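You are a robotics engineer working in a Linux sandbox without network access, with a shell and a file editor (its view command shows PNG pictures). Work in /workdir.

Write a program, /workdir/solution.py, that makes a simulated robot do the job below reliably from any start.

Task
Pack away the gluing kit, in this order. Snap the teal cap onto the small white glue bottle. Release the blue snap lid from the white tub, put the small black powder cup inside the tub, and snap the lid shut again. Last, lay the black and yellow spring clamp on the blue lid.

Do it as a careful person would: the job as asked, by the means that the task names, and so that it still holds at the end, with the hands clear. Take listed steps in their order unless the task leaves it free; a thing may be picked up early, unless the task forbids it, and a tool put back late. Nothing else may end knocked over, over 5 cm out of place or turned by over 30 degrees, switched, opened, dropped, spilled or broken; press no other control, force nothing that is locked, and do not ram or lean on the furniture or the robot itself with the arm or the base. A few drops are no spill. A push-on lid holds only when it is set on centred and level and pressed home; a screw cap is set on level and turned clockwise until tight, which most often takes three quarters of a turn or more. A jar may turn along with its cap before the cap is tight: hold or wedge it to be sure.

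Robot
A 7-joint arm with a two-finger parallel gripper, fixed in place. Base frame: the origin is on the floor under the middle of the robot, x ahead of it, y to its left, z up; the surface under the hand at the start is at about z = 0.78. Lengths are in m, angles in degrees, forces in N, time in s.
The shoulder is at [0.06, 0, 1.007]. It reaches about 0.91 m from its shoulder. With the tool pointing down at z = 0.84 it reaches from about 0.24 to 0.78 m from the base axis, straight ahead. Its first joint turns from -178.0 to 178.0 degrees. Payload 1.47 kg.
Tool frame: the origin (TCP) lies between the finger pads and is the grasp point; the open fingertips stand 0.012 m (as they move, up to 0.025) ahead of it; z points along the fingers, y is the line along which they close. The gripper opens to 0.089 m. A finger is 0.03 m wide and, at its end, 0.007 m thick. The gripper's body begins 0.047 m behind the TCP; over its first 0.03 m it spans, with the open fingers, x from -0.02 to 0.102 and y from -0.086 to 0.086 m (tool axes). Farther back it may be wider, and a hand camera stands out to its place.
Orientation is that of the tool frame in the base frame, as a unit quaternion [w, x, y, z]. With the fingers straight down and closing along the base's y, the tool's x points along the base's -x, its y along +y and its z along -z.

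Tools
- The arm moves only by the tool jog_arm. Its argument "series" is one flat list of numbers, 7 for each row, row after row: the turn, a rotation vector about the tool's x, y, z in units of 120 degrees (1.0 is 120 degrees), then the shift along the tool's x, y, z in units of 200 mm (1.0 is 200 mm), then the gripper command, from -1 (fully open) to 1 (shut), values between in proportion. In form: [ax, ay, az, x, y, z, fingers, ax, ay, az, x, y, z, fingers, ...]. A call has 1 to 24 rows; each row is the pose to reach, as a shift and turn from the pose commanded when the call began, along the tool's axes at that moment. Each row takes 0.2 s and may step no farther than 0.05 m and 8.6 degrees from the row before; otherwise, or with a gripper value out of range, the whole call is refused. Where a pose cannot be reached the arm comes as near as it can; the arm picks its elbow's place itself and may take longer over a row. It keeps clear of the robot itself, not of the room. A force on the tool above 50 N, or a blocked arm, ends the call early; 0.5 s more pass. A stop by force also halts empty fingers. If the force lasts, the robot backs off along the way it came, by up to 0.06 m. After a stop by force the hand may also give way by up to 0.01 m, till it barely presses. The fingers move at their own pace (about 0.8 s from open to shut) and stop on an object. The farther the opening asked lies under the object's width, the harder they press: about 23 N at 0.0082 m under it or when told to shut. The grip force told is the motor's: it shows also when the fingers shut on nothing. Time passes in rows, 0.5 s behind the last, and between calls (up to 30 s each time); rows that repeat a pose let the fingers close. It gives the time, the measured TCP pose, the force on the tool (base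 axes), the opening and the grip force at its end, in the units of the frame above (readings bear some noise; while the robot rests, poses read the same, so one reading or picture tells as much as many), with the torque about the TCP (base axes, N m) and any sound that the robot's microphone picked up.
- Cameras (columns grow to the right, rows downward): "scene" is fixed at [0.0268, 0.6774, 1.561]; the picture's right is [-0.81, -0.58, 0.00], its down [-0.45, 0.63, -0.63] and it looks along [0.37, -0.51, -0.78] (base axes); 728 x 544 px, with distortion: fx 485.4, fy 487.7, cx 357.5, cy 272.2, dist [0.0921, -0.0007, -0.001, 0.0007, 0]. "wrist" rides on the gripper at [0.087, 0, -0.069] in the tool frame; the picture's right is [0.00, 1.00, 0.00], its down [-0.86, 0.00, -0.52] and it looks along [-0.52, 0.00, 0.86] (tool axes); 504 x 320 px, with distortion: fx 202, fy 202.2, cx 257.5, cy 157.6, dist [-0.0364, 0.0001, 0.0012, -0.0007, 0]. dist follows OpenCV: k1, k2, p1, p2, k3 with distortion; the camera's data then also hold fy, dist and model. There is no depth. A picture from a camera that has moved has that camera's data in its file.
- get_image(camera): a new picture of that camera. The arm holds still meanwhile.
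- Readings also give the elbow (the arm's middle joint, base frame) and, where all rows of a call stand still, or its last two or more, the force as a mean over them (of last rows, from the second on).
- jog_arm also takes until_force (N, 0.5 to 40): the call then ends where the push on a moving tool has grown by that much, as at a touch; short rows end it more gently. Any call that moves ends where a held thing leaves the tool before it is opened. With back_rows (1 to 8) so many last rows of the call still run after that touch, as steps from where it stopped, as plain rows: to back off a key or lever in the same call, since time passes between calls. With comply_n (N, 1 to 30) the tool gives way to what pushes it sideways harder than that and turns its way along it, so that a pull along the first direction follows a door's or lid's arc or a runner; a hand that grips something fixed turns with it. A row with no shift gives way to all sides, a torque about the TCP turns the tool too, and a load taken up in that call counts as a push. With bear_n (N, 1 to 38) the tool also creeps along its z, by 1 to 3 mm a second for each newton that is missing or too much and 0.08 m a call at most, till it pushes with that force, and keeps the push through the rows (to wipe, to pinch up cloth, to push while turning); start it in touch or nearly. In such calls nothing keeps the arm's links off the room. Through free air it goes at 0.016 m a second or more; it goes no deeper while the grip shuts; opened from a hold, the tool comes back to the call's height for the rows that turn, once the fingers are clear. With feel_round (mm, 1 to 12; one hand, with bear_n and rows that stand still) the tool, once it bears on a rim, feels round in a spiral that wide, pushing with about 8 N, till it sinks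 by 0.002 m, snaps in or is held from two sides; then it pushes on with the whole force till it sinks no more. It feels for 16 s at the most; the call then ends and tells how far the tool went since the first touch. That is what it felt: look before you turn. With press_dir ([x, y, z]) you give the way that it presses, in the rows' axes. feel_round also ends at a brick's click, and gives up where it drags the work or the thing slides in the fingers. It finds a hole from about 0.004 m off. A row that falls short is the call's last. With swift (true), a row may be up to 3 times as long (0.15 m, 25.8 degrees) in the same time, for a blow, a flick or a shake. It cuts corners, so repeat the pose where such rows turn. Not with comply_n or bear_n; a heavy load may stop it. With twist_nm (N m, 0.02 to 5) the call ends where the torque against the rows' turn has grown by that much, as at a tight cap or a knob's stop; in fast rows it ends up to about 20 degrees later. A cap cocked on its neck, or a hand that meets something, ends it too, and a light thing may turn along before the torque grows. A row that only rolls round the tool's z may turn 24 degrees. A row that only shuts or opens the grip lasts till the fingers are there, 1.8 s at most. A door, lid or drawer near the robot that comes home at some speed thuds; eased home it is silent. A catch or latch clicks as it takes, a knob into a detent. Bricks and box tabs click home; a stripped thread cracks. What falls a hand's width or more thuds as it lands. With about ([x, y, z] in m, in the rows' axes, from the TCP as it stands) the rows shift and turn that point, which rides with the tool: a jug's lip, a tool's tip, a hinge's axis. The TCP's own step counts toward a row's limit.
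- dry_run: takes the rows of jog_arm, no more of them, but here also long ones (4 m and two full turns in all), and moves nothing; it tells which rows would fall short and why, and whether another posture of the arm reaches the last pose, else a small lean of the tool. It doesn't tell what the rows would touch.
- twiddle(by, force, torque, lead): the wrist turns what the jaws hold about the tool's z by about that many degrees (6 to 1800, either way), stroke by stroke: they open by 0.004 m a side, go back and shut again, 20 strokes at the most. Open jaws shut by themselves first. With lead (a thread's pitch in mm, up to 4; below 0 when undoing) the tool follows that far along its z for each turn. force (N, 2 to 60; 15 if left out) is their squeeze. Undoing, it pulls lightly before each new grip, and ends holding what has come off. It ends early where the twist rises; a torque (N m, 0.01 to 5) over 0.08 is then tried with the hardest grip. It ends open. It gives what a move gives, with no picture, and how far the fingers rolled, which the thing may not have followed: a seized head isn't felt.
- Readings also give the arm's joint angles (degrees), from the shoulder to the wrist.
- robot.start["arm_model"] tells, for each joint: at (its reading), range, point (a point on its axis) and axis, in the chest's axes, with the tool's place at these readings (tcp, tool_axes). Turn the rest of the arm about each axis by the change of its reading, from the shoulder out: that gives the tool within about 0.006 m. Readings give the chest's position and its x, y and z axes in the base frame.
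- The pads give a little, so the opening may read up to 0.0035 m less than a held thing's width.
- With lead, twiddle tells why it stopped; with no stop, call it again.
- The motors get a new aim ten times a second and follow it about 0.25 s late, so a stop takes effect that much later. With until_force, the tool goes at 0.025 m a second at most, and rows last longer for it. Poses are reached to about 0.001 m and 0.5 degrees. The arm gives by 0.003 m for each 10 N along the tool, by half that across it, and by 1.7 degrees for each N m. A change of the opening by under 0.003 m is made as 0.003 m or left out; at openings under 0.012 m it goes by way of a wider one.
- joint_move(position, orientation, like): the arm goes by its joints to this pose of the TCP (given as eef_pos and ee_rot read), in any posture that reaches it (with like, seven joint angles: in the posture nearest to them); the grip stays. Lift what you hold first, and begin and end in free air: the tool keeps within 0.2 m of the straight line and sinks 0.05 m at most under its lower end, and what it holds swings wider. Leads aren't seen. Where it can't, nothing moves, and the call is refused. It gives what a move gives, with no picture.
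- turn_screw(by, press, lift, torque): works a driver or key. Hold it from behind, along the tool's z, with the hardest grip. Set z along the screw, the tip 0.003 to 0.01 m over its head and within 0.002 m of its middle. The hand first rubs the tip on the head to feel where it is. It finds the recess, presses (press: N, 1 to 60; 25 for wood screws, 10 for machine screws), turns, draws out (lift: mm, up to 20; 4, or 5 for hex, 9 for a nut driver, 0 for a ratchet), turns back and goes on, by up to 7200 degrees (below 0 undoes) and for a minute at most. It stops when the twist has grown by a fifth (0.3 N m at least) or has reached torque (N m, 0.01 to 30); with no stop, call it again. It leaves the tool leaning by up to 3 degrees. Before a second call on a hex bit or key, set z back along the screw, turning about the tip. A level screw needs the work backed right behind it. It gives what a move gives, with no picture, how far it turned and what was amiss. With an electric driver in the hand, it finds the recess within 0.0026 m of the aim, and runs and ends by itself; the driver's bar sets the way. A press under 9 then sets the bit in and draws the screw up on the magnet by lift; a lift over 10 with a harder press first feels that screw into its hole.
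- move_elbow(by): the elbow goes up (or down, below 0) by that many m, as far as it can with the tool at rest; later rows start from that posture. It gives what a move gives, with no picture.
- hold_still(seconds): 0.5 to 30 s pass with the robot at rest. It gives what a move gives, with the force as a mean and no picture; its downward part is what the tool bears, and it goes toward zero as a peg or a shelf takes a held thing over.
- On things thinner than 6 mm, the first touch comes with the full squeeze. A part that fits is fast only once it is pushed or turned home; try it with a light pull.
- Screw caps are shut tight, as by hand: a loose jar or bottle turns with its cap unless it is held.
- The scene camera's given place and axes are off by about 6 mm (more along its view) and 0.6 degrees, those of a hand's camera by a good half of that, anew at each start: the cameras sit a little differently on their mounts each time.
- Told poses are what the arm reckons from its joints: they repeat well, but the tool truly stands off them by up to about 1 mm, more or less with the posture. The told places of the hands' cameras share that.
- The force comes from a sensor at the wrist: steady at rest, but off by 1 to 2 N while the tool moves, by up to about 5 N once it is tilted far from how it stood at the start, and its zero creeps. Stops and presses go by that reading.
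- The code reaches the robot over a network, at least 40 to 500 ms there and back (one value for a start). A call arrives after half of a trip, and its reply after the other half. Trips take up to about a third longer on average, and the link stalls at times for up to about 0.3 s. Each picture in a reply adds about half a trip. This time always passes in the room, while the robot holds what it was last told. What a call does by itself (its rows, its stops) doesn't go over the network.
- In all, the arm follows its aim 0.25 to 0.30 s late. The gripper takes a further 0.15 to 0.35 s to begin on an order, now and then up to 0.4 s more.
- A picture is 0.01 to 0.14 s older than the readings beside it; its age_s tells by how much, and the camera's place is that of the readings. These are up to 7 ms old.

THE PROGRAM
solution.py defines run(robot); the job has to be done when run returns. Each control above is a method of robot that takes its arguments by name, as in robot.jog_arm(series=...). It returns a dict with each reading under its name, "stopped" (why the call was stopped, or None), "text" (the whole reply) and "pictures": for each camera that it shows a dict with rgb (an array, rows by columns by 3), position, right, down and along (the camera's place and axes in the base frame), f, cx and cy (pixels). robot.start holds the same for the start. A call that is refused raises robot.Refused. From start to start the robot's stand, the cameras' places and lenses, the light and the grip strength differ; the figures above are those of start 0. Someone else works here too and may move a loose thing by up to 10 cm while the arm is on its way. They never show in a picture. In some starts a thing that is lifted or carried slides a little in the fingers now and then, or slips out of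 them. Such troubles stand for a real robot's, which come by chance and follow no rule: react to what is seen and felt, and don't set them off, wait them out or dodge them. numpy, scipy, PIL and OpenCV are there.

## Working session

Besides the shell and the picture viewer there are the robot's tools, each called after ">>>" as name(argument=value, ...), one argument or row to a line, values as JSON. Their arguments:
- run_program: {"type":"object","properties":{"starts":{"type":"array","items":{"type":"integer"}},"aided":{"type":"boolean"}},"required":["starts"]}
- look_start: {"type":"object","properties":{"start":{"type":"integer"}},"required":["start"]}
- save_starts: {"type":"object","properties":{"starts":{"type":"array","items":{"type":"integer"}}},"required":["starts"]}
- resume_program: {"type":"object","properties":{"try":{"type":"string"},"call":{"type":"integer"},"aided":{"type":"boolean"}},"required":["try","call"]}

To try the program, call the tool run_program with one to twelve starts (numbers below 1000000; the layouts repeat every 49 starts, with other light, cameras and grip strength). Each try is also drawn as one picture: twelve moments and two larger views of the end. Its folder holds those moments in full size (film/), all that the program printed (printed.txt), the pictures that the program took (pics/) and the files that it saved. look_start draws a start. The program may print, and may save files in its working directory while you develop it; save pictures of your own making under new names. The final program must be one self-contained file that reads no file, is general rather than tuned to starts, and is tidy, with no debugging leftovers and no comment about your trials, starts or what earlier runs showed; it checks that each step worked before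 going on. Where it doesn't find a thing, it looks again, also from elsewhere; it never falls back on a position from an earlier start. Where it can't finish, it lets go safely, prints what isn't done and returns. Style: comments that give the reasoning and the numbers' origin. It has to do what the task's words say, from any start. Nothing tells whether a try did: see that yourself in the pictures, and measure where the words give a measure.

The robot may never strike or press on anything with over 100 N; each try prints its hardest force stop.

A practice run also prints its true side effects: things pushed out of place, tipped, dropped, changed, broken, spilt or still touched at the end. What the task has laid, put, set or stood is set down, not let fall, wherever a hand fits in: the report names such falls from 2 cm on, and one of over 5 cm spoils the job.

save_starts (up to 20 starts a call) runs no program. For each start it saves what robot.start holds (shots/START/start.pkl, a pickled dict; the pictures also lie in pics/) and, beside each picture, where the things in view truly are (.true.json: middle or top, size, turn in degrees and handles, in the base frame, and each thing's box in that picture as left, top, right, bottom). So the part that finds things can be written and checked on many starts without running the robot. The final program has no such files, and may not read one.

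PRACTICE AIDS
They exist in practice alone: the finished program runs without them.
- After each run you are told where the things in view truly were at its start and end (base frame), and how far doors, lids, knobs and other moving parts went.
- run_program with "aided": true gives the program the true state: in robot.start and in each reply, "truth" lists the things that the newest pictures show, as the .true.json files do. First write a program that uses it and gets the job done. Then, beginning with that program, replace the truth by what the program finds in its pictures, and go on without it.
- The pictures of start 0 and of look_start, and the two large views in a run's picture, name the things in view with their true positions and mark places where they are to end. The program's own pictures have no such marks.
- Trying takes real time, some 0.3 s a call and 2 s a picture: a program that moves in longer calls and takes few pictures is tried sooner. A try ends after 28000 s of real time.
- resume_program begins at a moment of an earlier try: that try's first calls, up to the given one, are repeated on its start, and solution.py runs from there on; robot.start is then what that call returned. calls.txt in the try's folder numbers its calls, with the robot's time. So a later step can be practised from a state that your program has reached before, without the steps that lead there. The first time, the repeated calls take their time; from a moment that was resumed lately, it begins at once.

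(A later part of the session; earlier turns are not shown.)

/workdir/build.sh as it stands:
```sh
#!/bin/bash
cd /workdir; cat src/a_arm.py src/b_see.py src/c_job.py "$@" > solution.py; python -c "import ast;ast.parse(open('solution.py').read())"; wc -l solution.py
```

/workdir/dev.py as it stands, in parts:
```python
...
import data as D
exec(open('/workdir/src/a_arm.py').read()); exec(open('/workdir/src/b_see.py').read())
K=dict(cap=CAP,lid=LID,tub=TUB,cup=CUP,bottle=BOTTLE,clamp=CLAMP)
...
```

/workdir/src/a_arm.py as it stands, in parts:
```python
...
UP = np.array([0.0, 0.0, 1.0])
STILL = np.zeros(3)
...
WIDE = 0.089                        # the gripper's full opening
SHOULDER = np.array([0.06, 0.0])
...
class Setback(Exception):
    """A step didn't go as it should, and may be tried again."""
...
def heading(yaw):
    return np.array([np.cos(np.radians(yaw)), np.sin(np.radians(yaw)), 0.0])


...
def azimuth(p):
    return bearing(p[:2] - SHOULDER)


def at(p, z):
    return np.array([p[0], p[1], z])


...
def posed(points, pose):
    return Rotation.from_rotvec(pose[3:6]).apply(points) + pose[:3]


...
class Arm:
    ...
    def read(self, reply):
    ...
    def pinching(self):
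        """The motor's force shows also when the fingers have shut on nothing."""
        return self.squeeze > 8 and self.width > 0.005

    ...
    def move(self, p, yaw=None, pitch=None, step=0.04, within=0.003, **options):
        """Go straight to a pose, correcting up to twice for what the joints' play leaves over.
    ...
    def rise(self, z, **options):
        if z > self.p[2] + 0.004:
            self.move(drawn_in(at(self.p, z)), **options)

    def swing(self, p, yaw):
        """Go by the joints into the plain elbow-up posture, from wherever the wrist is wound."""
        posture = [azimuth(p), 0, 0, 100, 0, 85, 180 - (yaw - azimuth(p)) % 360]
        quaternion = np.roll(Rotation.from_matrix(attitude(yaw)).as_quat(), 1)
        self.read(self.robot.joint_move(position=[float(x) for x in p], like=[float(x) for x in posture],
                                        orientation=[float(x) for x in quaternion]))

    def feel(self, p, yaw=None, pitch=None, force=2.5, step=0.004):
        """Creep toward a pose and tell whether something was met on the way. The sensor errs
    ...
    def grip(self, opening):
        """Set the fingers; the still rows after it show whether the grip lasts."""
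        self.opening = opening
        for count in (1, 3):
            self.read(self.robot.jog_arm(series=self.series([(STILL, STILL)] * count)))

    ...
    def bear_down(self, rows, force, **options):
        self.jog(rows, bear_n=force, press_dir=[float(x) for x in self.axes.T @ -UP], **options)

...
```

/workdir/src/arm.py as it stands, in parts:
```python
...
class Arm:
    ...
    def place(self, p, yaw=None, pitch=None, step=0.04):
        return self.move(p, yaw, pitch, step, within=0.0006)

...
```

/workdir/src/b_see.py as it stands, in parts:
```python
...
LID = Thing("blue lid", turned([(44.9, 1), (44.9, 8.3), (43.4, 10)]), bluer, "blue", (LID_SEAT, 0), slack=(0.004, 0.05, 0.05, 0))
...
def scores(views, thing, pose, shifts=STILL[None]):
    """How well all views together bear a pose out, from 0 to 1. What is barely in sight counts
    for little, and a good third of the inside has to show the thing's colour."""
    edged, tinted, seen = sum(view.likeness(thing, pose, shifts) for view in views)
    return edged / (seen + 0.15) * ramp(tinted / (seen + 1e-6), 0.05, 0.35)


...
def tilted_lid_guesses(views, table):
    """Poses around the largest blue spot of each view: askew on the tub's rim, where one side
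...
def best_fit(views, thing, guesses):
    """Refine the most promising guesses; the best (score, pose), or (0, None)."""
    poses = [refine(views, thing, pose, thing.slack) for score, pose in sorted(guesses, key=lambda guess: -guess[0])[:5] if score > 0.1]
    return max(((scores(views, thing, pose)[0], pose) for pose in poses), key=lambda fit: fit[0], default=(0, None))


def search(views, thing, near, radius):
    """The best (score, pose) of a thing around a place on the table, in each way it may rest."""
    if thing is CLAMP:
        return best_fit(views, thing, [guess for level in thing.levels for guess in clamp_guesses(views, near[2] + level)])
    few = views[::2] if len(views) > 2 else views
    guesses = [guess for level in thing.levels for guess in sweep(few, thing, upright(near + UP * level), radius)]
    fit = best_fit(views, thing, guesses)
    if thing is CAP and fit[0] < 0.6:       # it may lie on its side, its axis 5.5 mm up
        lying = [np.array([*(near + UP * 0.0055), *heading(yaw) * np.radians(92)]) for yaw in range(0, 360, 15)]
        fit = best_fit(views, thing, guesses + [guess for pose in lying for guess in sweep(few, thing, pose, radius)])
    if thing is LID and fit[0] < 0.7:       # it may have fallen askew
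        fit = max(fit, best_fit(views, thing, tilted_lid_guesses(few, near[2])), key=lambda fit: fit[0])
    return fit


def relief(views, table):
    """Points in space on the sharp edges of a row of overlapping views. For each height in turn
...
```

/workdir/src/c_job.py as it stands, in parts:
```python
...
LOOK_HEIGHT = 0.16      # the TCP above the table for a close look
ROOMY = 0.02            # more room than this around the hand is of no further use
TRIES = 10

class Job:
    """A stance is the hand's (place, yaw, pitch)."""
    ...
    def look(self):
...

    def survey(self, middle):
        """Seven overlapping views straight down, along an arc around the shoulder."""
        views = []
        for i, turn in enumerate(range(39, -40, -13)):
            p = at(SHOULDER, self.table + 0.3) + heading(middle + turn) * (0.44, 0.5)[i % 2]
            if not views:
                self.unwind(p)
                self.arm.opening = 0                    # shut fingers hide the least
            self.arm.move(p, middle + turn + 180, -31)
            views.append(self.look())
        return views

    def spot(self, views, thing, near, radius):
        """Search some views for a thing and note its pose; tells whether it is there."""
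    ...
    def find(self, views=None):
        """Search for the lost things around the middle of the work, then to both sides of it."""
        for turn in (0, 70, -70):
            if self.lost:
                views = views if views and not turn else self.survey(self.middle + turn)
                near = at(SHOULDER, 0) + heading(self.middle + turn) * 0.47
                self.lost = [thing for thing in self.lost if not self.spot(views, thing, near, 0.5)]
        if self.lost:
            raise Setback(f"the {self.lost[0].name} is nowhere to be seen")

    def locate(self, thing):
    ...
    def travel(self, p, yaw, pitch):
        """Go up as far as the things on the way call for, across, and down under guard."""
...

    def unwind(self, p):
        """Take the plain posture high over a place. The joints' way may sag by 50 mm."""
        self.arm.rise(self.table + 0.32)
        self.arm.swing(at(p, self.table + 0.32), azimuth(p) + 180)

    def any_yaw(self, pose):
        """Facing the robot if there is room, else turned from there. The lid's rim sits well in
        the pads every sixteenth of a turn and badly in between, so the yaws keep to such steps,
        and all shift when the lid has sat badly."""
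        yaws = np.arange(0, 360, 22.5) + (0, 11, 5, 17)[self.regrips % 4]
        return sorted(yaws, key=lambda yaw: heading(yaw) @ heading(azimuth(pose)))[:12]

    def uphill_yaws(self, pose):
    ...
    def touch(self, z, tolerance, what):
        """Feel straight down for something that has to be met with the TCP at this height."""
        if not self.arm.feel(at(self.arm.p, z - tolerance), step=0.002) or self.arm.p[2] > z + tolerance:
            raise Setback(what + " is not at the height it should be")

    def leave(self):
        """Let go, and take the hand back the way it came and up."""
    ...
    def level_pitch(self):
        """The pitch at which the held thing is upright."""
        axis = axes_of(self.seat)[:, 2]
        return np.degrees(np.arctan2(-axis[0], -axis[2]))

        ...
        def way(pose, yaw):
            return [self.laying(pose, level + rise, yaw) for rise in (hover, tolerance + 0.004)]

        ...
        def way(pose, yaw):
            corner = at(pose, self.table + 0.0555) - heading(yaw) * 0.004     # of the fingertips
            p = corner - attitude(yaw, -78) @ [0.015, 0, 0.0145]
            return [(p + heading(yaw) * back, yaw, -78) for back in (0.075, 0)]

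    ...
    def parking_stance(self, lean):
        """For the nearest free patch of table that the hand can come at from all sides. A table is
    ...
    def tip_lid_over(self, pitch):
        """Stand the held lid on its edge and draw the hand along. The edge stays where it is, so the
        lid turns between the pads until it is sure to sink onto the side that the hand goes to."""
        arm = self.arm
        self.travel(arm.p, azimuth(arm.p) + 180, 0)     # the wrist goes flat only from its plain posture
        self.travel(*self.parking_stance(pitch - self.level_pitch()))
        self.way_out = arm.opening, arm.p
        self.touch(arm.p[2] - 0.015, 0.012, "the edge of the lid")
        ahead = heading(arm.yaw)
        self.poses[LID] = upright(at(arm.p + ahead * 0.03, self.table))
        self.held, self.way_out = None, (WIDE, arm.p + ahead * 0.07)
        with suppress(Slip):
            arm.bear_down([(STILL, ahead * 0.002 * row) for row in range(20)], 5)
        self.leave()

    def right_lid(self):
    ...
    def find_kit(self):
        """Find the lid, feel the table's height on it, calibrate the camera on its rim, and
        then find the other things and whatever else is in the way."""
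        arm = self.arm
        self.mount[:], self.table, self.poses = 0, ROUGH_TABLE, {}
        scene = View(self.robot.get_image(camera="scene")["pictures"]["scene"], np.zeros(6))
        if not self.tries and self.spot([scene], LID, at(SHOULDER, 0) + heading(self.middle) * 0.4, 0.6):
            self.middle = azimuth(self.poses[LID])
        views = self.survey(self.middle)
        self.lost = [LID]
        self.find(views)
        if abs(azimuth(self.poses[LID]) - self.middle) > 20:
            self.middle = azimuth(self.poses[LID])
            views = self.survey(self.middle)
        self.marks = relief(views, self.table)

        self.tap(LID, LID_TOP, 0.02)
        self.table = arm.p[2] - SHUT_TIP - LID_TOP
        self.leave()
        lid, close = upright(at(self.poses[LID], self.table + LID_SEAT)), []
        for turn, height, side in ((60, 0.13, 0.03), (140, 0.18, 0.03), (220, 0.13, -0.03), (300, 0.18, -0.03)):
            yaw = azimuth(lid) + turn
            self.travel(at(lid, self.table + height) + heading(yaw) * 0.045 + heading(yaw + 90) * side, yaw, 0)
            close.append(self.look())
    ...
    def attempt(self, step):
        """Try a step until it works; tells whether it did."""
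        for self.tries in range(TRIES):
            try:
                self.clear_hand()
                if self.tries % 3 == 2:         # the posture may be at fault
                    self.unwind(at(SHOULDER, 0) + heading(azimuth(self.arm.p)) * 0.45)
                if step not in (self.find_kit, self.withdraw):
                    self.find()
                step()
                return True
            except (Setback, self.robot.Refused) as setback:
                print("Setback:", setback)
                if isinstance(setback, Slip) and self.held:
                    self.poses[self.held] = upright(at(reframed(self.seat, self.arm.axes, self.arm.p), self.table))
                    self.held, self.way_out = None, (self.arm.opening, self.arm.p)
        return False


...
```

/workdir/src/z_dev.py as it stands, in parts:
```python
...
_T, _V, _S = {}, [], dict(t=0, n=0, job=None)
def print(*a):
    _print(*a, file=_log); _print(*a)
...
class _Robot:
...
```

```bash
cd /workdir && grep -h -A2 "bear_down" runs/05[2-8]*/log.txt | cut -c1-260 | sed -e 's/tle \[.*lid \[/lid [/' | head -90
```

```text
 381.1 #40   ! bear_down Setback("the arm was stopped: stopped in row 9: the arm was blocked (arm near the robot's body); the commanded pose is now the measured one") p [0.3261 0.3514 0.0711] yaw 164(112) pitch -80.2 w 0.0887 f 17
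SETBACK the arm was stopped: stopped in row 9: the arm was blocked (arm near the robot's body); the commanded pose is now the measured one
{'centre': [0.334, 0.35, 0.826], 'yaw': -106.0, 'tilt': 88}
--
 365.3 #29   ! bear_down Slip('the held thing slipped out of the fingers') p [0.3135 0.3569 0.0554] yaw 225(170) pitch 0.4 w 0.0831 f 0
SETBACK the held thing slipped out of the fingers
{'centre': [0.322, 0.362, 0.785], 'yaw': -80.0, 'tilt': 0}
--
 384.3 #42 bear_down p [0.3013 0.3589 0.0678] yaw 165(109) pitch -80.3 w 0.0883 f 16 F [ 0.4 -0.9  1.8] lid {'centre': [0.314, 0.356, 0.823], 'yaw': -117.0, 'tilt': 62}
 387.1 #44 grip 0.089 -> w 0.0887 f 0.1
 390.8 #46 leave lid [0.289, 0.368, 0.785] t0 cap [0.679, 0.1, 0.86] t0
--
 358.3 #216 bear_down p [0.3119 0.3301 0.0722] yaw 162(109) pitch -79.7 w 0.0880 f 17 F [1.7 0.1 2.2] lid {'centre': [0.324, 0.326, 0.824], 'yaw': 47.0, 'tilt': 68}
 361.6 #218 grip 0.089 -> w 0.0887 f 0.2
 365.5 #220 leave lid [0.293, 0.333, 0.785] t0 cap [0.608, 0.029, 0.794] t0
--
 244.2 #126 bear_down p [0.6321 0.2689 0.0474] yaw 203(177) pitch -0.0 w 0.0884 f 15 F [0.4 0.3 0.5] lid {'centre': [0.643, 0.273, 0.807], 'yaw': -52.0, 'tilt': 30}
 248.1 #128 grip 0.089 -> w 0.0889 f 0.1
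 252.5 #130 leave lid [0.64, 0.272, 0.785] t0 cap [0.608, 0.028, 0.794] t0
--
 228.1 #126   ! bear_down Slip('the held thing slipped out of the fingers') p [0.6513 0.2272 0.0534] yaw 202(181) pitch -0.4 w 0.0887 f 0
 231.0 #128 grip 0.089 -> w 0.0887 f 0.0
 235.7 #130 leave lid [0.667, 0.235, 0.785] t0 cap [0.608, 0.029, 0.794] t0
--
 559.6 #293 bear_down p [0.5158 0.1354 0.0409] yaw 202(186) pitch -0.0 w 0.0871 f 17 F [ 0.2 -0.5  0.7] lid {'centre': [0.524, 0.139, 0.801], 'yaw': 22.0, 'tilt': 21}
 563.5 #295 grip 0.089 -> w 0.0889 f 0.1
 567.9 #297 leave lid [0.525, 0.14, 0.785] t0 cap [0.608, 0.029, 0.794] t0
--
 307.1 #186 bear_down p [0.3406 0.3208 0.0675] yaw 157(108) pitch -80.5 w 0.0888 f 16 F [ 2.5 -3.1  2. ] lid {'centre': [0.352, 0.316, 0.823], 'yaw': 41.0, 'tilt': 63}
 310.0 #188 grip 0.089 -> w 0.0892 f 0.2
 313.8 #190 leave lid [0.319, 0.329, 0.916] t59 cap [0.608, 0.029, 0.794] t0
--
 559.5 #335 bear_down p [0.3411 0.3201 0.071 ] yaw 157(108) pitch -80.3 w 0.0871 f 15 F [ 2.6 -2.8  2.2] lid {'centre': [0.354, 0.315, 0.823], 'yaw': 157.0, 'tilt': 63}
 562.4 #337 grip 0.089 -> w 0.0888 f 0.1
 566.2 #339 leave lid [0.331, 0.326, 0.785] t0 cap [0.608, 0.029, 0.794] t0
--
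 335.6 #198 bear_down p [0.6115 0.265  0.0682] yaw 267(241) pitch -80.3 w 0.0884 f 14 F [0.2 0.2 2.7] lid {'centre': [0.613, 0.278, 0.823], 'yaw': -16.0, 'tilt': 62}
 338.7 #200 grip 0.089 -> w 0.0889 f 0.0
 342.6 #202 leave lid [0.611, 0.253, 0.785] t0 cap [0.608, 0.029, 0.794] t0
--
 770.4 #414 bear_down p [0.3672 0.3396 0.0725] yaw 157(109) pitch -80.1 w 0.0868 f 16 F [2.1 0.2 2.7] lid {'centre': [0.381, 0.335, 0.824], 'yaw': 43.0, 'tilt': 64}
 774.2 #416 grip 0.089 -> w 0.0888 f 0.1
 778.5 #418 leave lid [0.356, 0.346, 0.785] t0 cap [0.608, 0.029, 0.794] t0
--
 440.0 #242 bear_down p [0.3681 0.2708 0.0713] yaw 150(109) pitch -80.2 w 0.0881 f 18 F [ 1.3 -0.9  2. ] lid {'centre': [0.379, 0.264, 0.824], 'yaw': 67.0, 'tilt': 67}
 443.7 #244 grip 0.089 -> w 0.0888 f 0.1
 447.9 #246 leave lid [0.353, 0.273, 0.785] t0 cap [0.608, -0.042, 0.794] t0
--
 411.0 #240 bear_down p [0.3348 0.302  0.0684] yaw 147(99) pitch -80.3 w 0.0885 f 16 F [ 1.6 -0.5  2.7] lid {'centre': [0.345, 0.295, 0.824], 'yaw': -113.0, 'tilt': 64}
 414.3 #242 grip 0.089 -> w 0.0887 f 0.0
 418.2 #244 leave lid [0.315, 0.314, 0.916] t60 cap [0.573, -0.007, 0.794] t0
```

```bash
cd /workdir && cat runs/058_start43/log.txt | cut -c1-240 | sed -e 's/tle \[.*lid \[/lid [/' | sed -n '/DROP/,$p' | grep -v search | head -70; echo; cat runs/058_start51/log.txt | cut -c1-240 | sed -e 's/tle \[.*lid \[/lid [/' | grep -B12 -A25 DROP
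```

```text
DROP in open_tub off 28 -> {'centre': [0.476, 0.189, 0.823], 'yaw': -47.0, 'tilt': 61}
Setback: test drop
 195.8 #97 leave lid [0.476, 0.189, 0.823] t61 cap [0.608, 0.029, 0.794] t0
 213.7 #109   confirm blue lid edged 0.94 seen 1.00 rel 1.00 err [-0.7  2.7  4.9] tilt 61
 222.0 #113 approach blue lid err [-0.7  2.7  4.9] tilt 61 | p [0.4753 0.1913 0.0656] yaw 133(108) pitch -0.2 w 0.0889 f 0
 225.1 #115 grip 0.083 -> w 0.0875 f 18.4
 226.8 #117 check_grip blue lid seat [-0.3 -0.3 23.3] pitch -66.7 err [-1.6  1.6  4.8] tilt 61
 234.5 #122 parking_stance (array([0.5535332 , 0.15195388, 0.85995874]), np.float64(202.5), np.float64(0.0))
 246.3 #126   ! touch Setback('the edge of the lid is not at the height it should be') p [0.5529 0.1517 0.0522] yaw 203(185) pitch -0.1 w 0.0875 f 17
Setback: the edge of the lid is not at the height it should be
 263.7 #135 grip 0.089 -> w 0.0889 f 0.1
 267.4 #137 leave lid [0.477, 0.189, 0.821] t57 cap [0.608, 0.029, 0.794] t0
 296.5 #152   confirm blue lid edged 0.93 seen 1.00 rel 1.00 err [-1.   2.4  5.1] tilt 57
 305.0 #156 approach blue lid err [-1.   2.4  5.1] tilt 57 | p [0.4754 0.1914 0.0646] yaw 133(108) pitch 0.0 w 0.0889 f 0
 308.0 #158 grip 0.083 -> w 0.0875 f 17.7
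 309.8 #160 check_grip blue lid seat [-0.8 -0.4 26.8] pitch -56.8 err [-2.2  3.3  2.6] tilt 57
 317.4 #165 parking_stance (array([0.54770518, 0.14947651, 0.85978045]), np.float64(202.5), np.float64(0.0))
 328.8 #169   ! touch Setback('the edge of the lid is not at the height it should be') p [0.5483 0.1496 0.0523] yaw 202(185) pitch 0.1 w 0.0871 f 17
Setback: the edge of the lid is not at the height it should be
 344.7 #177 grip 0.089 -> w 0.0889 f 0.1
 348.6 #179 leave lid [0.478, 0.19, 0.821] t57 cap [0.608, 0.029, 0.794] t0
 367.4 #191   confirm blue lid edged 0.92 seen 1.00 rel 1.00 err [-1.5  2.2  5. ] tilt 57
 374.5 #194 approach blue lid err [-1.5  2.2  5. ] tilt 57 | p [0.4763 0.1924 0.0646] yaw 133(108) pitch 0.2 w 0.0889 f 0
 378.2 #196 grip 0.083 -> w 0.0875 f 16.8
 380.2 #198 check_grip blue lid seat [ 0.4 -0.3 24. ] pitch -61.5 err [-1.6  1.3  4.2] tilt 57
 387.9 #203 parking_stance (array([0.54954035, 0.15027379, 0.85886187]), np.float64(202.5), np.float64(0.0))
 400.7 #208   ! touch Setback('the edge of the lid is not at the height it should be') p [0.549  0.1497 0.0516] yaw 202(185) pitch -0.0 w 0.0871 f 16
Setback: the edge of the lid is not at the height it should be
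 416.4 #216 grip 0.089 -> w 0.0889 f 0.2
 420.2 #218 leave lid [0.477, 0.192, 0.821] t57 cap [0.608, 0.029, 0.794] t0
 438.9 #230   confirm blue lid edged 0.91 seen 1.00 rel 1.00 err [-0.6  1.5  5.3] tilt 57
 447.4 #234 approach blue lid err [-0.6  1.5  5.3] tilt 57 | p [0.476  0.1935 0.0641] yaw 133(109) pitch -0.0 w 0.0889 f 0
 450.4 #236 grip 0.083 -> w 0.0875 f 17.5
 452.4 #238 check_grip blue lid seat [-1.4 -0.2 26. ] pitch -57.4 err [-2.1  2.5  2.7] tilt 57
 460.3 #243 parking_stance (array([0.54862419, 0.15005945, 0.85923602]), np.float64(202.5), np.float64(0.0))
 471.7 #247   ! touch Setback('the edge of the lid is not at the height it should be') p [0.5483 0.1501 0.0522] yaw 202(185) pitch 0.1 w 0.0875 f 17
Setback: the edge of the lid is not at the height it should be
 486.1 #254 grip 0.089 -> w 0.0889 f 0.1
 489.8 #256 leave lid [0.476, 0.194, 0.822] t59 cap [0.608, 0.029, 0.794] t0
 521.7 #273   confirm blue lid edged 0.93 seen 1.00 rel 1.00 err [-0.8  1.8  4.7] tilt 59
 528.8 #276 approach blue lid err [-1.8  1.8  4.7] tilt 58 | p [0.4758 0.1958 0.0645] yaw 136(110) pitch 0.1 w 0.0889 f 0
 531.8 #278 grip 0.083 -> w 0.0878 f 18.4
 533.7 #280 check_grip blue lid seat [-1.8 -0.1 25.7] pitch -58.7 err [-3.   3.3  2.6] tilt 59
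 541.5 #285 parking_stance (array([0.5497515 , 0.15061304, 0.85943084]), np.float64(202.5), np.float64(0.0))
 554.7 #291 touch the edge of the lid off -2.2 mm
 559.6 #293 bear_down p [0.5158 0.1354 0.0409] yaw 202(186) pitch -0.0 w 0.0871 f 17 F [ 0.2 -0.5  0.7] lid {'centre': [0.524, 0.139, 0.801], 'yaw': 22.0, 'tilt': 21}
 563.5 #295 grip 0.089 -> w 0.0889 f 0.1
 567.9 #297 leave lid [0.525, 0.14, 0.785] t0 cap [0.608, 0.029, 0.794] t0
 580.9 #305   confirm blue lid edged 0.92 seen 0.80 rel 1.00 err [0.3 0.9 0. ] tilt 0
 582.8 #306 approach blue lid err [0.3 0.9 0. ] tilt 0 | p [0.5256 0.1407 0.0496] yaw 202(185) pitch 0.0 w 0.0000 f 23
 587.2 #308 feel True at 0.0093
 589.7 #309 leave lid [0.526, 0.141, 0.785] t0 cap [0.608, 0.029, 0.794] t0
 593.7 #313 cup_in_tub False
 605.6 #321   confirm powder cup edged 0.80 seen 0.79 rel 0.99 err [-0.   0.8  0.3] tilt 0
 611.1 #323 approach powder cup err [-0.   0.8  0.3] tilt 0 | p [0.5446 0.3336 0.0443] yaw 225(190) pitch 0.1 w 0.0220 f 0
 614.1 #325 grip 0.036 -> w 0.0357 f 0.1
 616.5 #327 check_grip powder cup seat [-0.2 -1.  44.4] pitch 0.1 err [-0.2  0.9 -0.3] tilt 1
 621.4 #331 check_grip powder cup seat [-0.2 -1.  44.4] pitch 0.1 err [ 0.2  1.2 -0.4] tilt 1
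 621.4 #331   confirm white tub edged 0.86 seen 0.65 rel 1.00 err [0.6 0.7 0.3] tilt 0
 628.0 #333 approach white tub err [0.6 0.7 0.3] tilt 0 | p [0.4271 0.2303 0.0615] yaw 203(171) pitch 0.1 w 0.0357 f 0
 632.5 #335 touch the powder cup off -1.4 mm
 635.9 #337 grip 0.022 -> w 0.0220 f 0.1
 638.2 #338 leave lid [0.526, 0.141, 0.785] t0 cap [0.608, 0.029, 0.794] t0
 641.9 #342 cup_in_tub True
 655.8 #350   confirm blue lid edged 0.90 seen 1.00 rel 1.00 err [-0.1  0.6 -0.3] tilt 0
 666.0 #355 approach blue lid err [ 0.9  0.6 -0.3] tilt 0 | p [0.5475 0.1505 0.0147] yaw 202(185) pitch 0.2 w 0.0889 f 0
 669.8 #357 grip 0.083 -> w 0.0889 f 16.8
 669.8 #358   depth 23.3 true 24.2 rel 0.5
 672.9 #360 check_grip blue lid seat [-23.4   0.3  15.3] pitch -0.4 err [ 0.7  0.2 -0.3] tilt 1
 678.0 #364 check_grip blue lid seat [-23.4   0.3  15.3] pitch -0.4 err [-0.2 -0.3 -0.5] tilt 8

 219.4 #125   search white tub v31 score 0.87 [0.402 0.192 0.78  0.    0.    0.   ] err [0.1 0.  0.1] tilt 0 0.2s
 219.4 #125 cup_in_tub True
 223.4 #129   search blue lid v33 score 0.87 [0.37  0.313 0.781 0.012 0.007 0.   ] err [ 0.3 -0.3  0.5] tilt 0 0.7s
 233.8 #133   confirm blue lid edged 0.70 seen 1.00 rel 0.95 err [ 0.1 -0.2 -0.5] tilt 0
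 240.4 #136 approach blue lid err [-0.9  0.8 -0.5] tilt 0 | p [0.3481 0.3217 0.0152] yaw 337(289) pitch 0.2 w 0.0887 f 0
 243.1 #138 grip 0.083 -> w 0.0885 f 16.5
 243.1 #139   depth 24.0 true 24.8 rel -1.6
 245.9 #141 check_grip blue lid seat [-23.9   0.5  16.1] pitch 0.4 err [-1.   0.7 -0.5] tilt 0
 252.1 #145 grip 0 -> w 0.0885 f 22.5
 255.0 #147 grip 0.089 -> w 0.0887 f 0.1
 259.9 #150 grip 0 -> w 0.0000 f 18.4
 263.1 #152 grip 0.083 -> w 0.0828 f 0.1
DROP in shut_tub off 52 -> {'centre': [0.388, 0.242, 0.88], 'yaw': -38.0, 'tilt': 3}
 264.9 #154   ! approach Slip('test drop') p [0.3852 0.2677 0.1085] yaw 276(236) pitch 3.5 w 0.0828 f 0
Setback: test drop
 266.7 #155 leave lid [0.388, 0.242, 0.88] t3 cap [0.573, -0.007, 0.794] t0
 270.9 #159   search blue lid v39 score 0.84 [ 0.373  0.322  0.783 -0.004  0.005  0.   ] err [-15.4  79.9 -92.4] tilt 3 0.7s
 275.1 #163   search blue lid v41 score 0.81 [ 0.373  0.323  0.782 -0.012  0.027  0.   ] err [-15.4  80.5 -93. ] tilt 3 0.8s
 279.5 #167   search blue lid v43 score 0.82 [ 0.372  0.323  0.782 -0.013  0.019  0.   ] err [-15.6  80.5 -92.7] tilt 3 0.8s
 287.6 #171   confirm blue lid edged 0.80 seen 0.80 rel 1.00 err [-15.5  80.5 -93. ] tilt 3
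 289.1 #172 approach blue lid err [-15.5  80.5 -93. ] tilt 3 | p [0.373  0.3229 0.0492] yaw 225(179) pitch -0.1 w 0.0000 f 17
 292.1 #173 feel False at 0.0057
 294.4 #174 leave lid [0.388, 0.242, 0.88] t3 cap [0.573, -0.007, 0.794] t0
 297.4 #178   search blue lid v46 score 0.82 [ 0.373  0.323  0.783 -0.014  0.022  0.   ] err [-15.4  80.5 -92.5] tilt 3 0.7s
 309.1 #183   confirm blue lid edged 0.87 seen 1.00 rel 1.00 err [-15.2  80.2 -92.3] tilt 3
 316.7 #187 approach blue lid err [-3.2  2.2  2.7] tilt 180 | p [0.3519 0.331  0.0149] yaw 338(289) pitch -0.1 w 0.0887 f 0
 320.0 #189 grip 0.083 -> w 0.0828 f 13.4
 320.0 #190   depth 27.6 true 33.8 rel 10.5
Setback: the lid doesn't sit deep enough in the jaws
 323.1 #192 grip 0.089 -> w 0.0887 f 0.1
 327.3 #194 leave lid [0.383, 0.317, 0.785] t180 cap [0.573, -0.007, 0.794] t0
 343.6 #202   search blue lid v50 score 0.83 [ 0.383  0.317  0.782 -0.01   0.026  0.   ] err [-0.3  0.5  2.4] tilt 180 0.8s
 347.6 #206   search blue lid v52 score 0.82 [ 0.383  0.317  0.782 -0.019  0.032  0.   ] err [-0.4  0.5  2. ] tilt 180 0.7s
 356.8 #211   confirm blue lid edged 0.86 seen 0.80 rel 1.00 err [-0.3  0.4  1.9] tilt 180
 358.2 #212 approach blue lid err [-0.3  0.4  1.9] tilt 180 | p [0.3828 0.3174 0.0494] yaw 214(169) pitch -0.1 w 0.0000 f 18
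 361.2 #213 feel False at 0.0051
 363.6 #214 leave lid [0.383, 0.317, 0.785] t180 cap [0.573, -0.007, 0.794] t0
 366.6 #218   search blue lid v55 score 0.82 [ 0.383  0.317  0.782 -0.023  0.034  0.   ] err [-0.4  0.3  1.9] tilt 180 0.8s
```

```bash
cd /workdir && cp -r src src_bak_058 && python - <<'EOF'
import re
p='src/c_job.py'; s=open(p).read()
def rep(a,b,cnt=1):
    global s
    assert s.count(a)==cnt,(a,s.count(a))
    s=s.replace(a,b)

rep('''    def survey(self, middle):
        """Seven overlapping views straight down, along an arc around the shoulder."""
        views = []
        for i, turn in enumerate(range(39, -40, -13)):
            p = at(SHOULDER, self.table + 0.3) + heading(middle + turn) * (0.44, 0.5)[i % 2]
            if not views:
                self.unwind(p)
                self.arm.opening = 0                    # shut fingers hide the least
            self.arm.move(p, middle + turn + 180, -31)
            views.append(self.look())
        return views
''','''    def survey(self, aside=0):
        """Seven overlapping views straight down, along an arc around the shoulder: over the work,
        or so many degrees to one side of it and coming back toward it."""
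        turns = self.middle + aside + np.arange(39, -40, -13) * (-1 if aside < 0 else 1)
        self.go_round(turns[0])
        self.arm.opening, views = 0, []                 # shut fingers hide the least
        for i, turn in enumerate(turns):
            self.arm.move(at(SHOULDER, self.table + 0.3) + heading(turn) * (0.44, 0.5)[i % 2], turn + 180, -31)
            views.append(self.look())
        return views
''')
rep('''        for turn in (0, 70, -70):
            if self.lost:
                views = views if views and not turn else self.survey(self.middle + turn)
                near = at(SHOULDER, 0) + heading(self.middle + turn) * 0.47
                self.lost = [thing for thing in self.lost if not self.spot(views, thing, near, 0.5)]
        if self.lost:
            raise Setback(f"the {self.lost[0].name} is nowhere to be seen")
''','''        for aside in (0, 70, -70):
            if self.lost:
                with suppress(Setback, self.robot.Refused):     # a side that can't be reached is left out
                    views = views if views and not aside else self.survey(aside)
                    near = at(SHOULDER, 0) + heading(self.middle + aside) * 0.47
                    self.lost = [thing for thing in self.lost if not self.spot(views, thing, near, 0.5)]
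        if self.lost:
            raise Setback(f"the {self.lost[0].name} is nowhere to be seen")

    def mark_others(self, views):
        marks = relief(views, self.table)
        kit = cKDTree(np.vstack([posed(thing.cloud, pose)[:, :2] for thing, pose in self.poses.items()]))
        self.marks = marks[kit.query(marks[:, :2])[0] > 0.015]

    def look_round(self):
        """Take stock of the table anew, since something may have been moved into the way."""
        views = self.survey()
        for thing, pose in list(self.poses.items()):
            if scores(views, thing, pose)[0] < thing.least:
                self.spot(views, thing, pose, 0.13)
        self.mark_others(views)
        self.find(views)
''')
rep('''    def unwind(self, p):
        """Take the plain posture high over a place. The joints' way may sag by 50 mm."""
        self.arm.rise(self.table + 0.32)
        self.arm.swing(at(p, self.table + 0.32), azimuth(p) + 180)
''','''    def go_round(self, goal):
        """Swing to an azimuth in the plain posture; high up, since the joints' way may sag by
        50 mm, and in stages, since it has to keep near the straight line."""
        self.arm.rise(self.table + 0.32)
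        start = azimuth(self.arm.p)
        for turn in np.linspace(start, goal, 2 + int(abs(goal - start) / 75))[1:]:
            self.arm.swing(at(SHOULDER, self.table + 0.32) + heading(turn) * 0.44, turn + 180)
''')
rep('''        """Facing the robot if there is room, else turned from there. The lid's rim sits well in
        the pads every sixteenth of a turn and badly in between, so the yaws keep to such steps,
        and all shift when the lid has sat badly."""
        yaws = np.arange(0, 360, 22.5) + (0, 11, 5, 17)[self.regrips % 4]
        return sorted(yaws, key=lambda yaw: heading(yaw) @ heading(azimuth(pose)))[:12]
''','''        """Facing the robot if there is room, else turned from there; a new try begins on another
        side. The lid's rim sits well in the pads every sixteenth of a turn and badly in between,
        so the yaws keep to such steps, and all shift when the lid has sat badly."""
        yaws = np.arange(0, 360, 22.5) + (0, 11, 5, 17)[self.regrips % 4]
        return np.roll(sorted(yaws, key=lambda yaw: heading(yaw) @ heading(azimuth(pose)))[:12], -3 * (self.tries % 3))
''')
rep('''        self.travel(arm.p, azimuth(arm.p) + 180, 0)     # the wrist goes flat only from its plain posture
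        self.travel(*self.parking_stance(pitch - self.level_pitch()))
        self.way_out = arm.opening, arm.p
        self.touch(arm.p[2] - 0.015, 0.012, "the edge of the lid")
''','''        if pitch:                           # the wrist goes flat only from its plain posture
            self.travel(at(arm.p, self.table + LOOK_HEIGHT), azimuth(arm.p) + 180, 0)
        self.travel(*self.parking_stance(pitch - self.level_pitch()))
        arm.feel(arm.p - UP * 0.02, step=0.002)
''')
rep('''        views = self.survey(self.middle)
        self.lost = [LID]''','''        views = self.survey()
        self.lost = [LID]''')
rep('''            views = self.survey(self.middle)
        self.marks = relief(views, self.table)''','''            views = self.survey()
        self.marks = relief(views, self.table)''')
rep('''        self.find(views)
        marks = relief(views, self.table)
        kit = cKDTree(np.vstack([posed(thing.cloud, pose)[:, :2] for thing, pose in self.poses.items()]))
        self.marks = marks[kit.query(marks[:, :2])[0] > 0.015]

    def cap_bottle''','''        self.find(views)
        self.mark_others(views)

    def cap_bottle''')
rep('''                if self.tries % 3 == 2:         # the posture may be at fault
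                    self.unwind(at(SHOULDER, 0) + heading(azimuth(self.arm.p)) * 0.45)
                if step not in (self.find_kit, self.withdraw):
                    self.find()
''','''                if step not in (self.find_kit, self.withdraw) and (self.lost or self.tries % 3 == 2):
                    self.look_round()
''')
rep('TRIES = 10','TRIES = 12')
open(p,'w').write(s)

p='src/b_see.py'; s=open(p).read()
rep('''    if thing is LID and fit[0] < 0.7:       # it may have fallen askew
        fit = max(fit, best_fit(views, thing, tilted_lid_guesses(few, near[2])), key=lambda fit: fit[0])
''','''    if thing is LID and fit[0] < 0.7:       # it may have fallen askew; so free a fit gets 0.55 by chance
        tilted = best_fit(views, thing, tilted_lid_guesses(few, near[2]))
        fit = tilted if tilted[0] > max(fit[0], 0.6) else fit
''')
open(p,'w').write(s)
EOF
cat mkexp.py; grep -n "" runs/058_start45/calls.txt | sed -n '184,192p' | cut -c1-200;  grep -n "" runs/058_start51/calls.txt | sed -n '238,246p' | cut -c1-200; grep -E "^#(18[4-9]|190) " runs/058_start45/calls.log; grep -E "^#(23[8-9]|24[0-4]) " runs/058_start51/calls.log
```

```text
"""Writes /tmp/state.py: restores the Job's knowledge for resumed experiments (development only)."""
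from dev import *
import sys,re
run='/workdir/runs/'+sys.argv[1]
V=load(run); mount=np.array(V[-1]['mount'])
table=float(re.search(r'find_kit table (\S+)',open(run+'/log.txt').read())[1])
views=[mk(v,mount) for v in V[:7]]
marks=relief(views,table)
kit=cKDTree(np.vstack([posed(K[k].cloud,truepose(V[7],k))[:,:2] for k in K]))
marks=marks[kit.query(marks[:,:2])[0]>.015]
open('/tmp/state.py','w').write('''
_MARKS = np.array(%s)
_T.update(%s)
def restore(robot, sound=None):
    r = _Robot(robot); job = Job(r); job.table = %s; job.mount[:] = %s; job.marks = _MARKS; job.arm.sound = sound
    r.get_image(camera='scene')
    for t in _NAMES: job.poses[t] = upright(_true(t), _T['spring clamp']['yaw'] if t is CLAMP else 0)
    job.middle = azimuth(job.poses[TUB])
    return r, job, job.arm
'''%(np.round(marks,3).tolist(),V[7]['T'],table,mount.tolist()))
184:184 302.4 s jog_arm
185:185 307.1 s jog_arm
186:186 307.3 s get_image
187:187 308.7 s jog_arm
188:188 310.0 s jog_arm
189:189 311.9 s jog_arm
190:190 313.8 s jog_arm
191:191 317.7 s jog_arm
192:192 317.9 s get_image
238:238 406.2 s jog_arm
239:239 411.0 s jog_arm
240:240 411.2 s get_image
241:241 412.8 s jog_arm
242:242 414.3 s jog_arm
243:243 416.3 s jog_arm
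244:244 418.2 s jog_arm
245:245 422.4 s jog_arm
246:246 422.6 s get_image
#184 302.4 jog_arm 9 {'until_force': 3.0} [0.3739, 0.3063, 0.8515] F [2.3, -2.4, -0.6] w 0.0888 stopped in row 3: the force on the tool changed by as much a
#185 307.1 jog_arm 20 {'bear_n': 5} [0.3406, 0.3208, 0.8477] F [2.5, -3.1, 2.0] w 0.0888 
#186 307.1 get_image 0 {} None F None w None 
#187 308.7 jog_arm 1 {} [0.3402, 0.321, 0.8466] F [1.9, -2.4, -0.6] w 0.0892 
#188 310.0 jog_arm 3 {} [0.3403, 0.3209, 0.8466] F [2.0, -2.7, -0.9] w 0.0892 
#189 311.9 jog_arm 6 {} [0.3083, 0.3338, 0.8467] F [2.2, -2.2, -0.6] w 0.0892 
#190 313.8 jog_arm 6 {} [0.3084, 0.3332, 0.9406] F [2.2, -2.3, -0.9] w 0.0892 
#238 406.2 jog_arm 7 {'until_force': 3.0} [0.3661, 0.2818, 0.8517] F [0.9, 0.2, 0.6] w 0.0887 stopped in row 3: the force on the tool changed by as much a
#239 411.0 jog_arm 20 {'bear_n': 5} [0.3348, 0.302, 0.8485] F [1.6, -0.5, 2.7] w 0.0885 
#240 411.0 get_image 0 {} None F None w None 
#241 412.8 jog_arm 1 {} [0.3346, 0.3021, 0.8474] F [1.1, 0.1, 0.2] w 0.0887 
#242 414.3 jog_arm 3 {} [0.3346, 0.3021, 0.8475] F [1.3, 0.2, 0.1] w 0.0887 
#243 416.3 jog_arm 6 {} [0.3071, 0.32, 0.8475] F [1.4, 0.2, 0.3] w 0.0887 
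#244 418.2 jog_arm 6 {} [0.3072, 0.3194, 0.9403] F [1.2, 0.3, 0.2] w 0.0887 
```

```bash
cd /workdir && cat > /tmp/exp_w.py <<'EOF'
def run(robot):
    r = _Robot(robot); job = Job(r); a = job.arm
    def show(tag):
        r.get_image(camera='scene'); print(tag, np.round(a.p, 4), a.width, a.squeeze, a.force, _T.get('tub lid'))
    ahead = heading(a.yaw); show('start')
    for k in range(4):
        a.move(a.p + ahead * 0.012, step=0.007); show('back')
        a.grip(0); show('shut')
        if not a.pinching(): break
        a.grip(WIDE); show('open')
EOF
./build.sh src/z_dev.py /tmp/exp_w.py
```

```text
1273 solution.py
```

>>> resume_program(
  try="058_start45",
  call=188,
  aided=true,
)

```text
start 45: the program ran to its end; ended at 323 s after 14 calls; force stops 0; side effects: none; picture: runs/059_start45/film.png
truly, at the start (base frame, m): instant glue bottle middle [0.679, 0.099, 0.823], turned -45.0 degrees; soda tub middle [0.438, 0.226, 0.815], turned -45.0 degrees; small powder cup middle [0.544, 0.333, 0.796], turned -45.0 degrees; spring clamp middle [0.285, 0.495, 0.792], turned -45.0 degrees; tub lid middle [0.438, 0.226, 0.848], turned -45.0 degrees; pipe lamp body middle [0.494, 0.508, 0.836], turned -69.0 degrees; marked pipe middle [0.276, 0.672, 0.848], turned -45.0 degrees; pipe cradle middle [0.276, 0.672, 0.798], turned -45.0 degrees
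truly, at the end (base frame, m): instant glue bottle middle [0.679, 0.099, 0.823], turned -45.0 degrees; soda tub middle [0.443, 0.231, 0.815], turned -65.0 degrees; small powder cup middle [0.544, 0.333, 0.796], turned -45.0 degrees; spring clamp middle [0.285, 0.495, 0.792], turned -45.0 degrees; tub lid middle [0.315, 0.335, 0.785], turned 20.0 degrees; pipe lamp body middle [0.494, 0.508, 0.836], turned -69.0 degrees; marked pipe middle [0.276, 0.672, 0.848], turned -45.0 degrees; pipe cradle middle [0.276, 0.672, 0.798], turned -45.0 degrees; bracket box middle [0.399, 0.725, 0.8], turned -37.0 degrees; glue cap middle [0.608, 0.029, 0.794], turned -45.0 degrees
start [0.3403 0.3208 0.8467] 0.0892 0.8 [ 2.  -2.7 -0.9] {'centre': [0.35, 0.317, 0.822], 'yaw': 39.0, 'tilt': 60}
back [0.3286 0.326  0.8465] 0.0892 0.2 [ 2.2 -2.3 -0.7] {'centre': [0.339, 0.322, 0.822], 'yaw': 39.0, 'tilt': 60}
shut [0.3288 0.326  0.8466] 0.0888 24.3 [ 2.3 -2.4 -0.7] {'centre': [0.339, 0.322, 0.823], 'yaw': 39.0, 'tilt': 60}
open [0.3288 0.326  0.8466] 0.0888 0.2 [ 2.1 -2.3 -0.5] {'centre': [0.338, 0.322, 0.821], 'yaw': 37.0, 'tilt': 57}
back [0.3176 0.3304 0.8468] 0.0888 0.1 [ 2.2 -2.2 -0.7] {'centre': [0.315, 0.335, 0.785], 'yaw': 20.0, 'tilt': 0}
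shut [0.3179 0.3303 0.847 ] 0.0 22.5 [ 2.3 -2.4 -0.6] {'centre': [0.315, 0.335, 0.785], 'yaw': 20.0, 'tilt': 0}
```

>>> resume_program(
  try="058_start51",
  call=242,
  aided=true,
)

```text
start 51: the program ran to its end; ended at 428 s after 14 calls; force stops 0; side effects: none; picture: runs/060_start51/film.png
truly, at the start (base frame, m): instant glue bottle middle [0.643, 0.064, 0.823], turned -45.0 degrees; soda tub middle [0.403, 0.191, 0.815], turned -45.0 degrees; small powder cup middle [0.509, 0.297, 0.796], turned -45.0 degrees; spring clamp middle [0.25, 0.46, 0.792], turned -45.0 degrees; tub lid middle [0.403, 0.191, 0.848], turned -45.0 degrees; pipe lamp body middle [0.458, 0.473, 0.836], turned -69.0 degrees; glue cap middle [0.573, -0.007, 0.794], turned -45.0 degrees
truly, at the end (base frame, m): instant glue bottle middle [0.643, 0.064, 0.823], turned -45.0 degrees; soda tub middle [0.402, 0.192, 0.815], turned -45.0 degrees; small powder cup middle [0.403, 0.193, 0.806], turned -46.0 degrees; spring clamp middle [0.25, 0.46, 0.792], turned -45.0 degrees; tub lid middle [0.314, 0.312, 0.785], turned -102.0 degrees; pipe lamp body middle [0.458, 0.473, 0.836], turned -69.0 degrees; marked pipe middle [0.24, 0.636, 0.848], turned -45.0 degrees; pipe cradle middle [0.24, 0.636, 0.798], turned -45.0 degrees; bracket box middle [0.364, 0.69, 0.8], turned -37.0 degrees; glue cap middle [0.573, -0.007, 0.794], turned -45.0 degrees
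truly, parts that move: test lamp switch turns from -12 (shut) to 12 (open) degrees: -12 at the start, -12 to -12 on the way, -12 at the end
start [0.3347 0.3019 0.8475] 0.0887 0.1 [1.3 0.2 0.1] {'centre': [0.343, 0.296, 0.823], 'yaw': -112.0, 'tilt': 60}
back [0.3246 0.3087 0.8473] 0.0887 0.2 [1.6 0.4 0.5] {'centre': [0.333, 0.303, 0.823], 'yaw': -111.0, 'tilt': 60}
shut [0.3247 0.3086 0.8474] 0.0887 20.5 [1.2 0.4 0.5] {'centre': [0.333, 0.303, 0.823], 'yaw': -111.0, 'tilt': 60}
open [0.3247 0.3086 0.8475] 0.0887 0.0 [1.2 0.3 0.6] {'centre': [0.314, 0.312, 0.785], 'yaw': -102.0, 'tilt': 0}
back [0.3147 0.3153 0.8474] 0.0887 0.1 [1.2 0.2 0.3] {'centre': [0.314, 0.312, 0.785], 'yaw': -102.0, 'tilt': 0}
shut [0.3147 0.3151 0.8474] 0.0 18.3 [1.4 0.2 0.4] {'centre': [0.314, 0.312, 0.785], 'yaw': -102.0, 'tilt': 0}
```

```bash
cd /workdir && python - <<'EOF'
p='src/c_job.py'; s=open(p).read()
def rep(a,b,cnt=1):
    global s
    assert s.count(a)==cnt,(a,s.count(a))
    s=s.replace(a,b)
rep('''        self.held, self.way_out = None, (WIDE, arm.p + ahead * 0.07)
        with suppress(Slip):
            arm.bear_down([(STILL, ahead * 0.002 * row) for row in range(20)], 5)
        self.leave()
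''','''        self.held, self.way_out = None, (WIDE, arm.p + ahead * 0.06)
        with suppress(Slip):
            arm.bear_down([(STILL, ahead * 0.002 * row) for row in range(20)], 5)
        for _ in range(5):                  # it may stick between the open pads; a squeeze works it loose
            arm.grip(WIDE)
            arm.move(arm.p + ahead * 0.012)
            arm.grip(0)
            if not arm.pinching():
                break
        self.leave()
''')
open(p,'w').write(s)
EOF
./build.sh src/z_dev.py /tmp/exp_lid.py
```

```text
1299 solution.py
```

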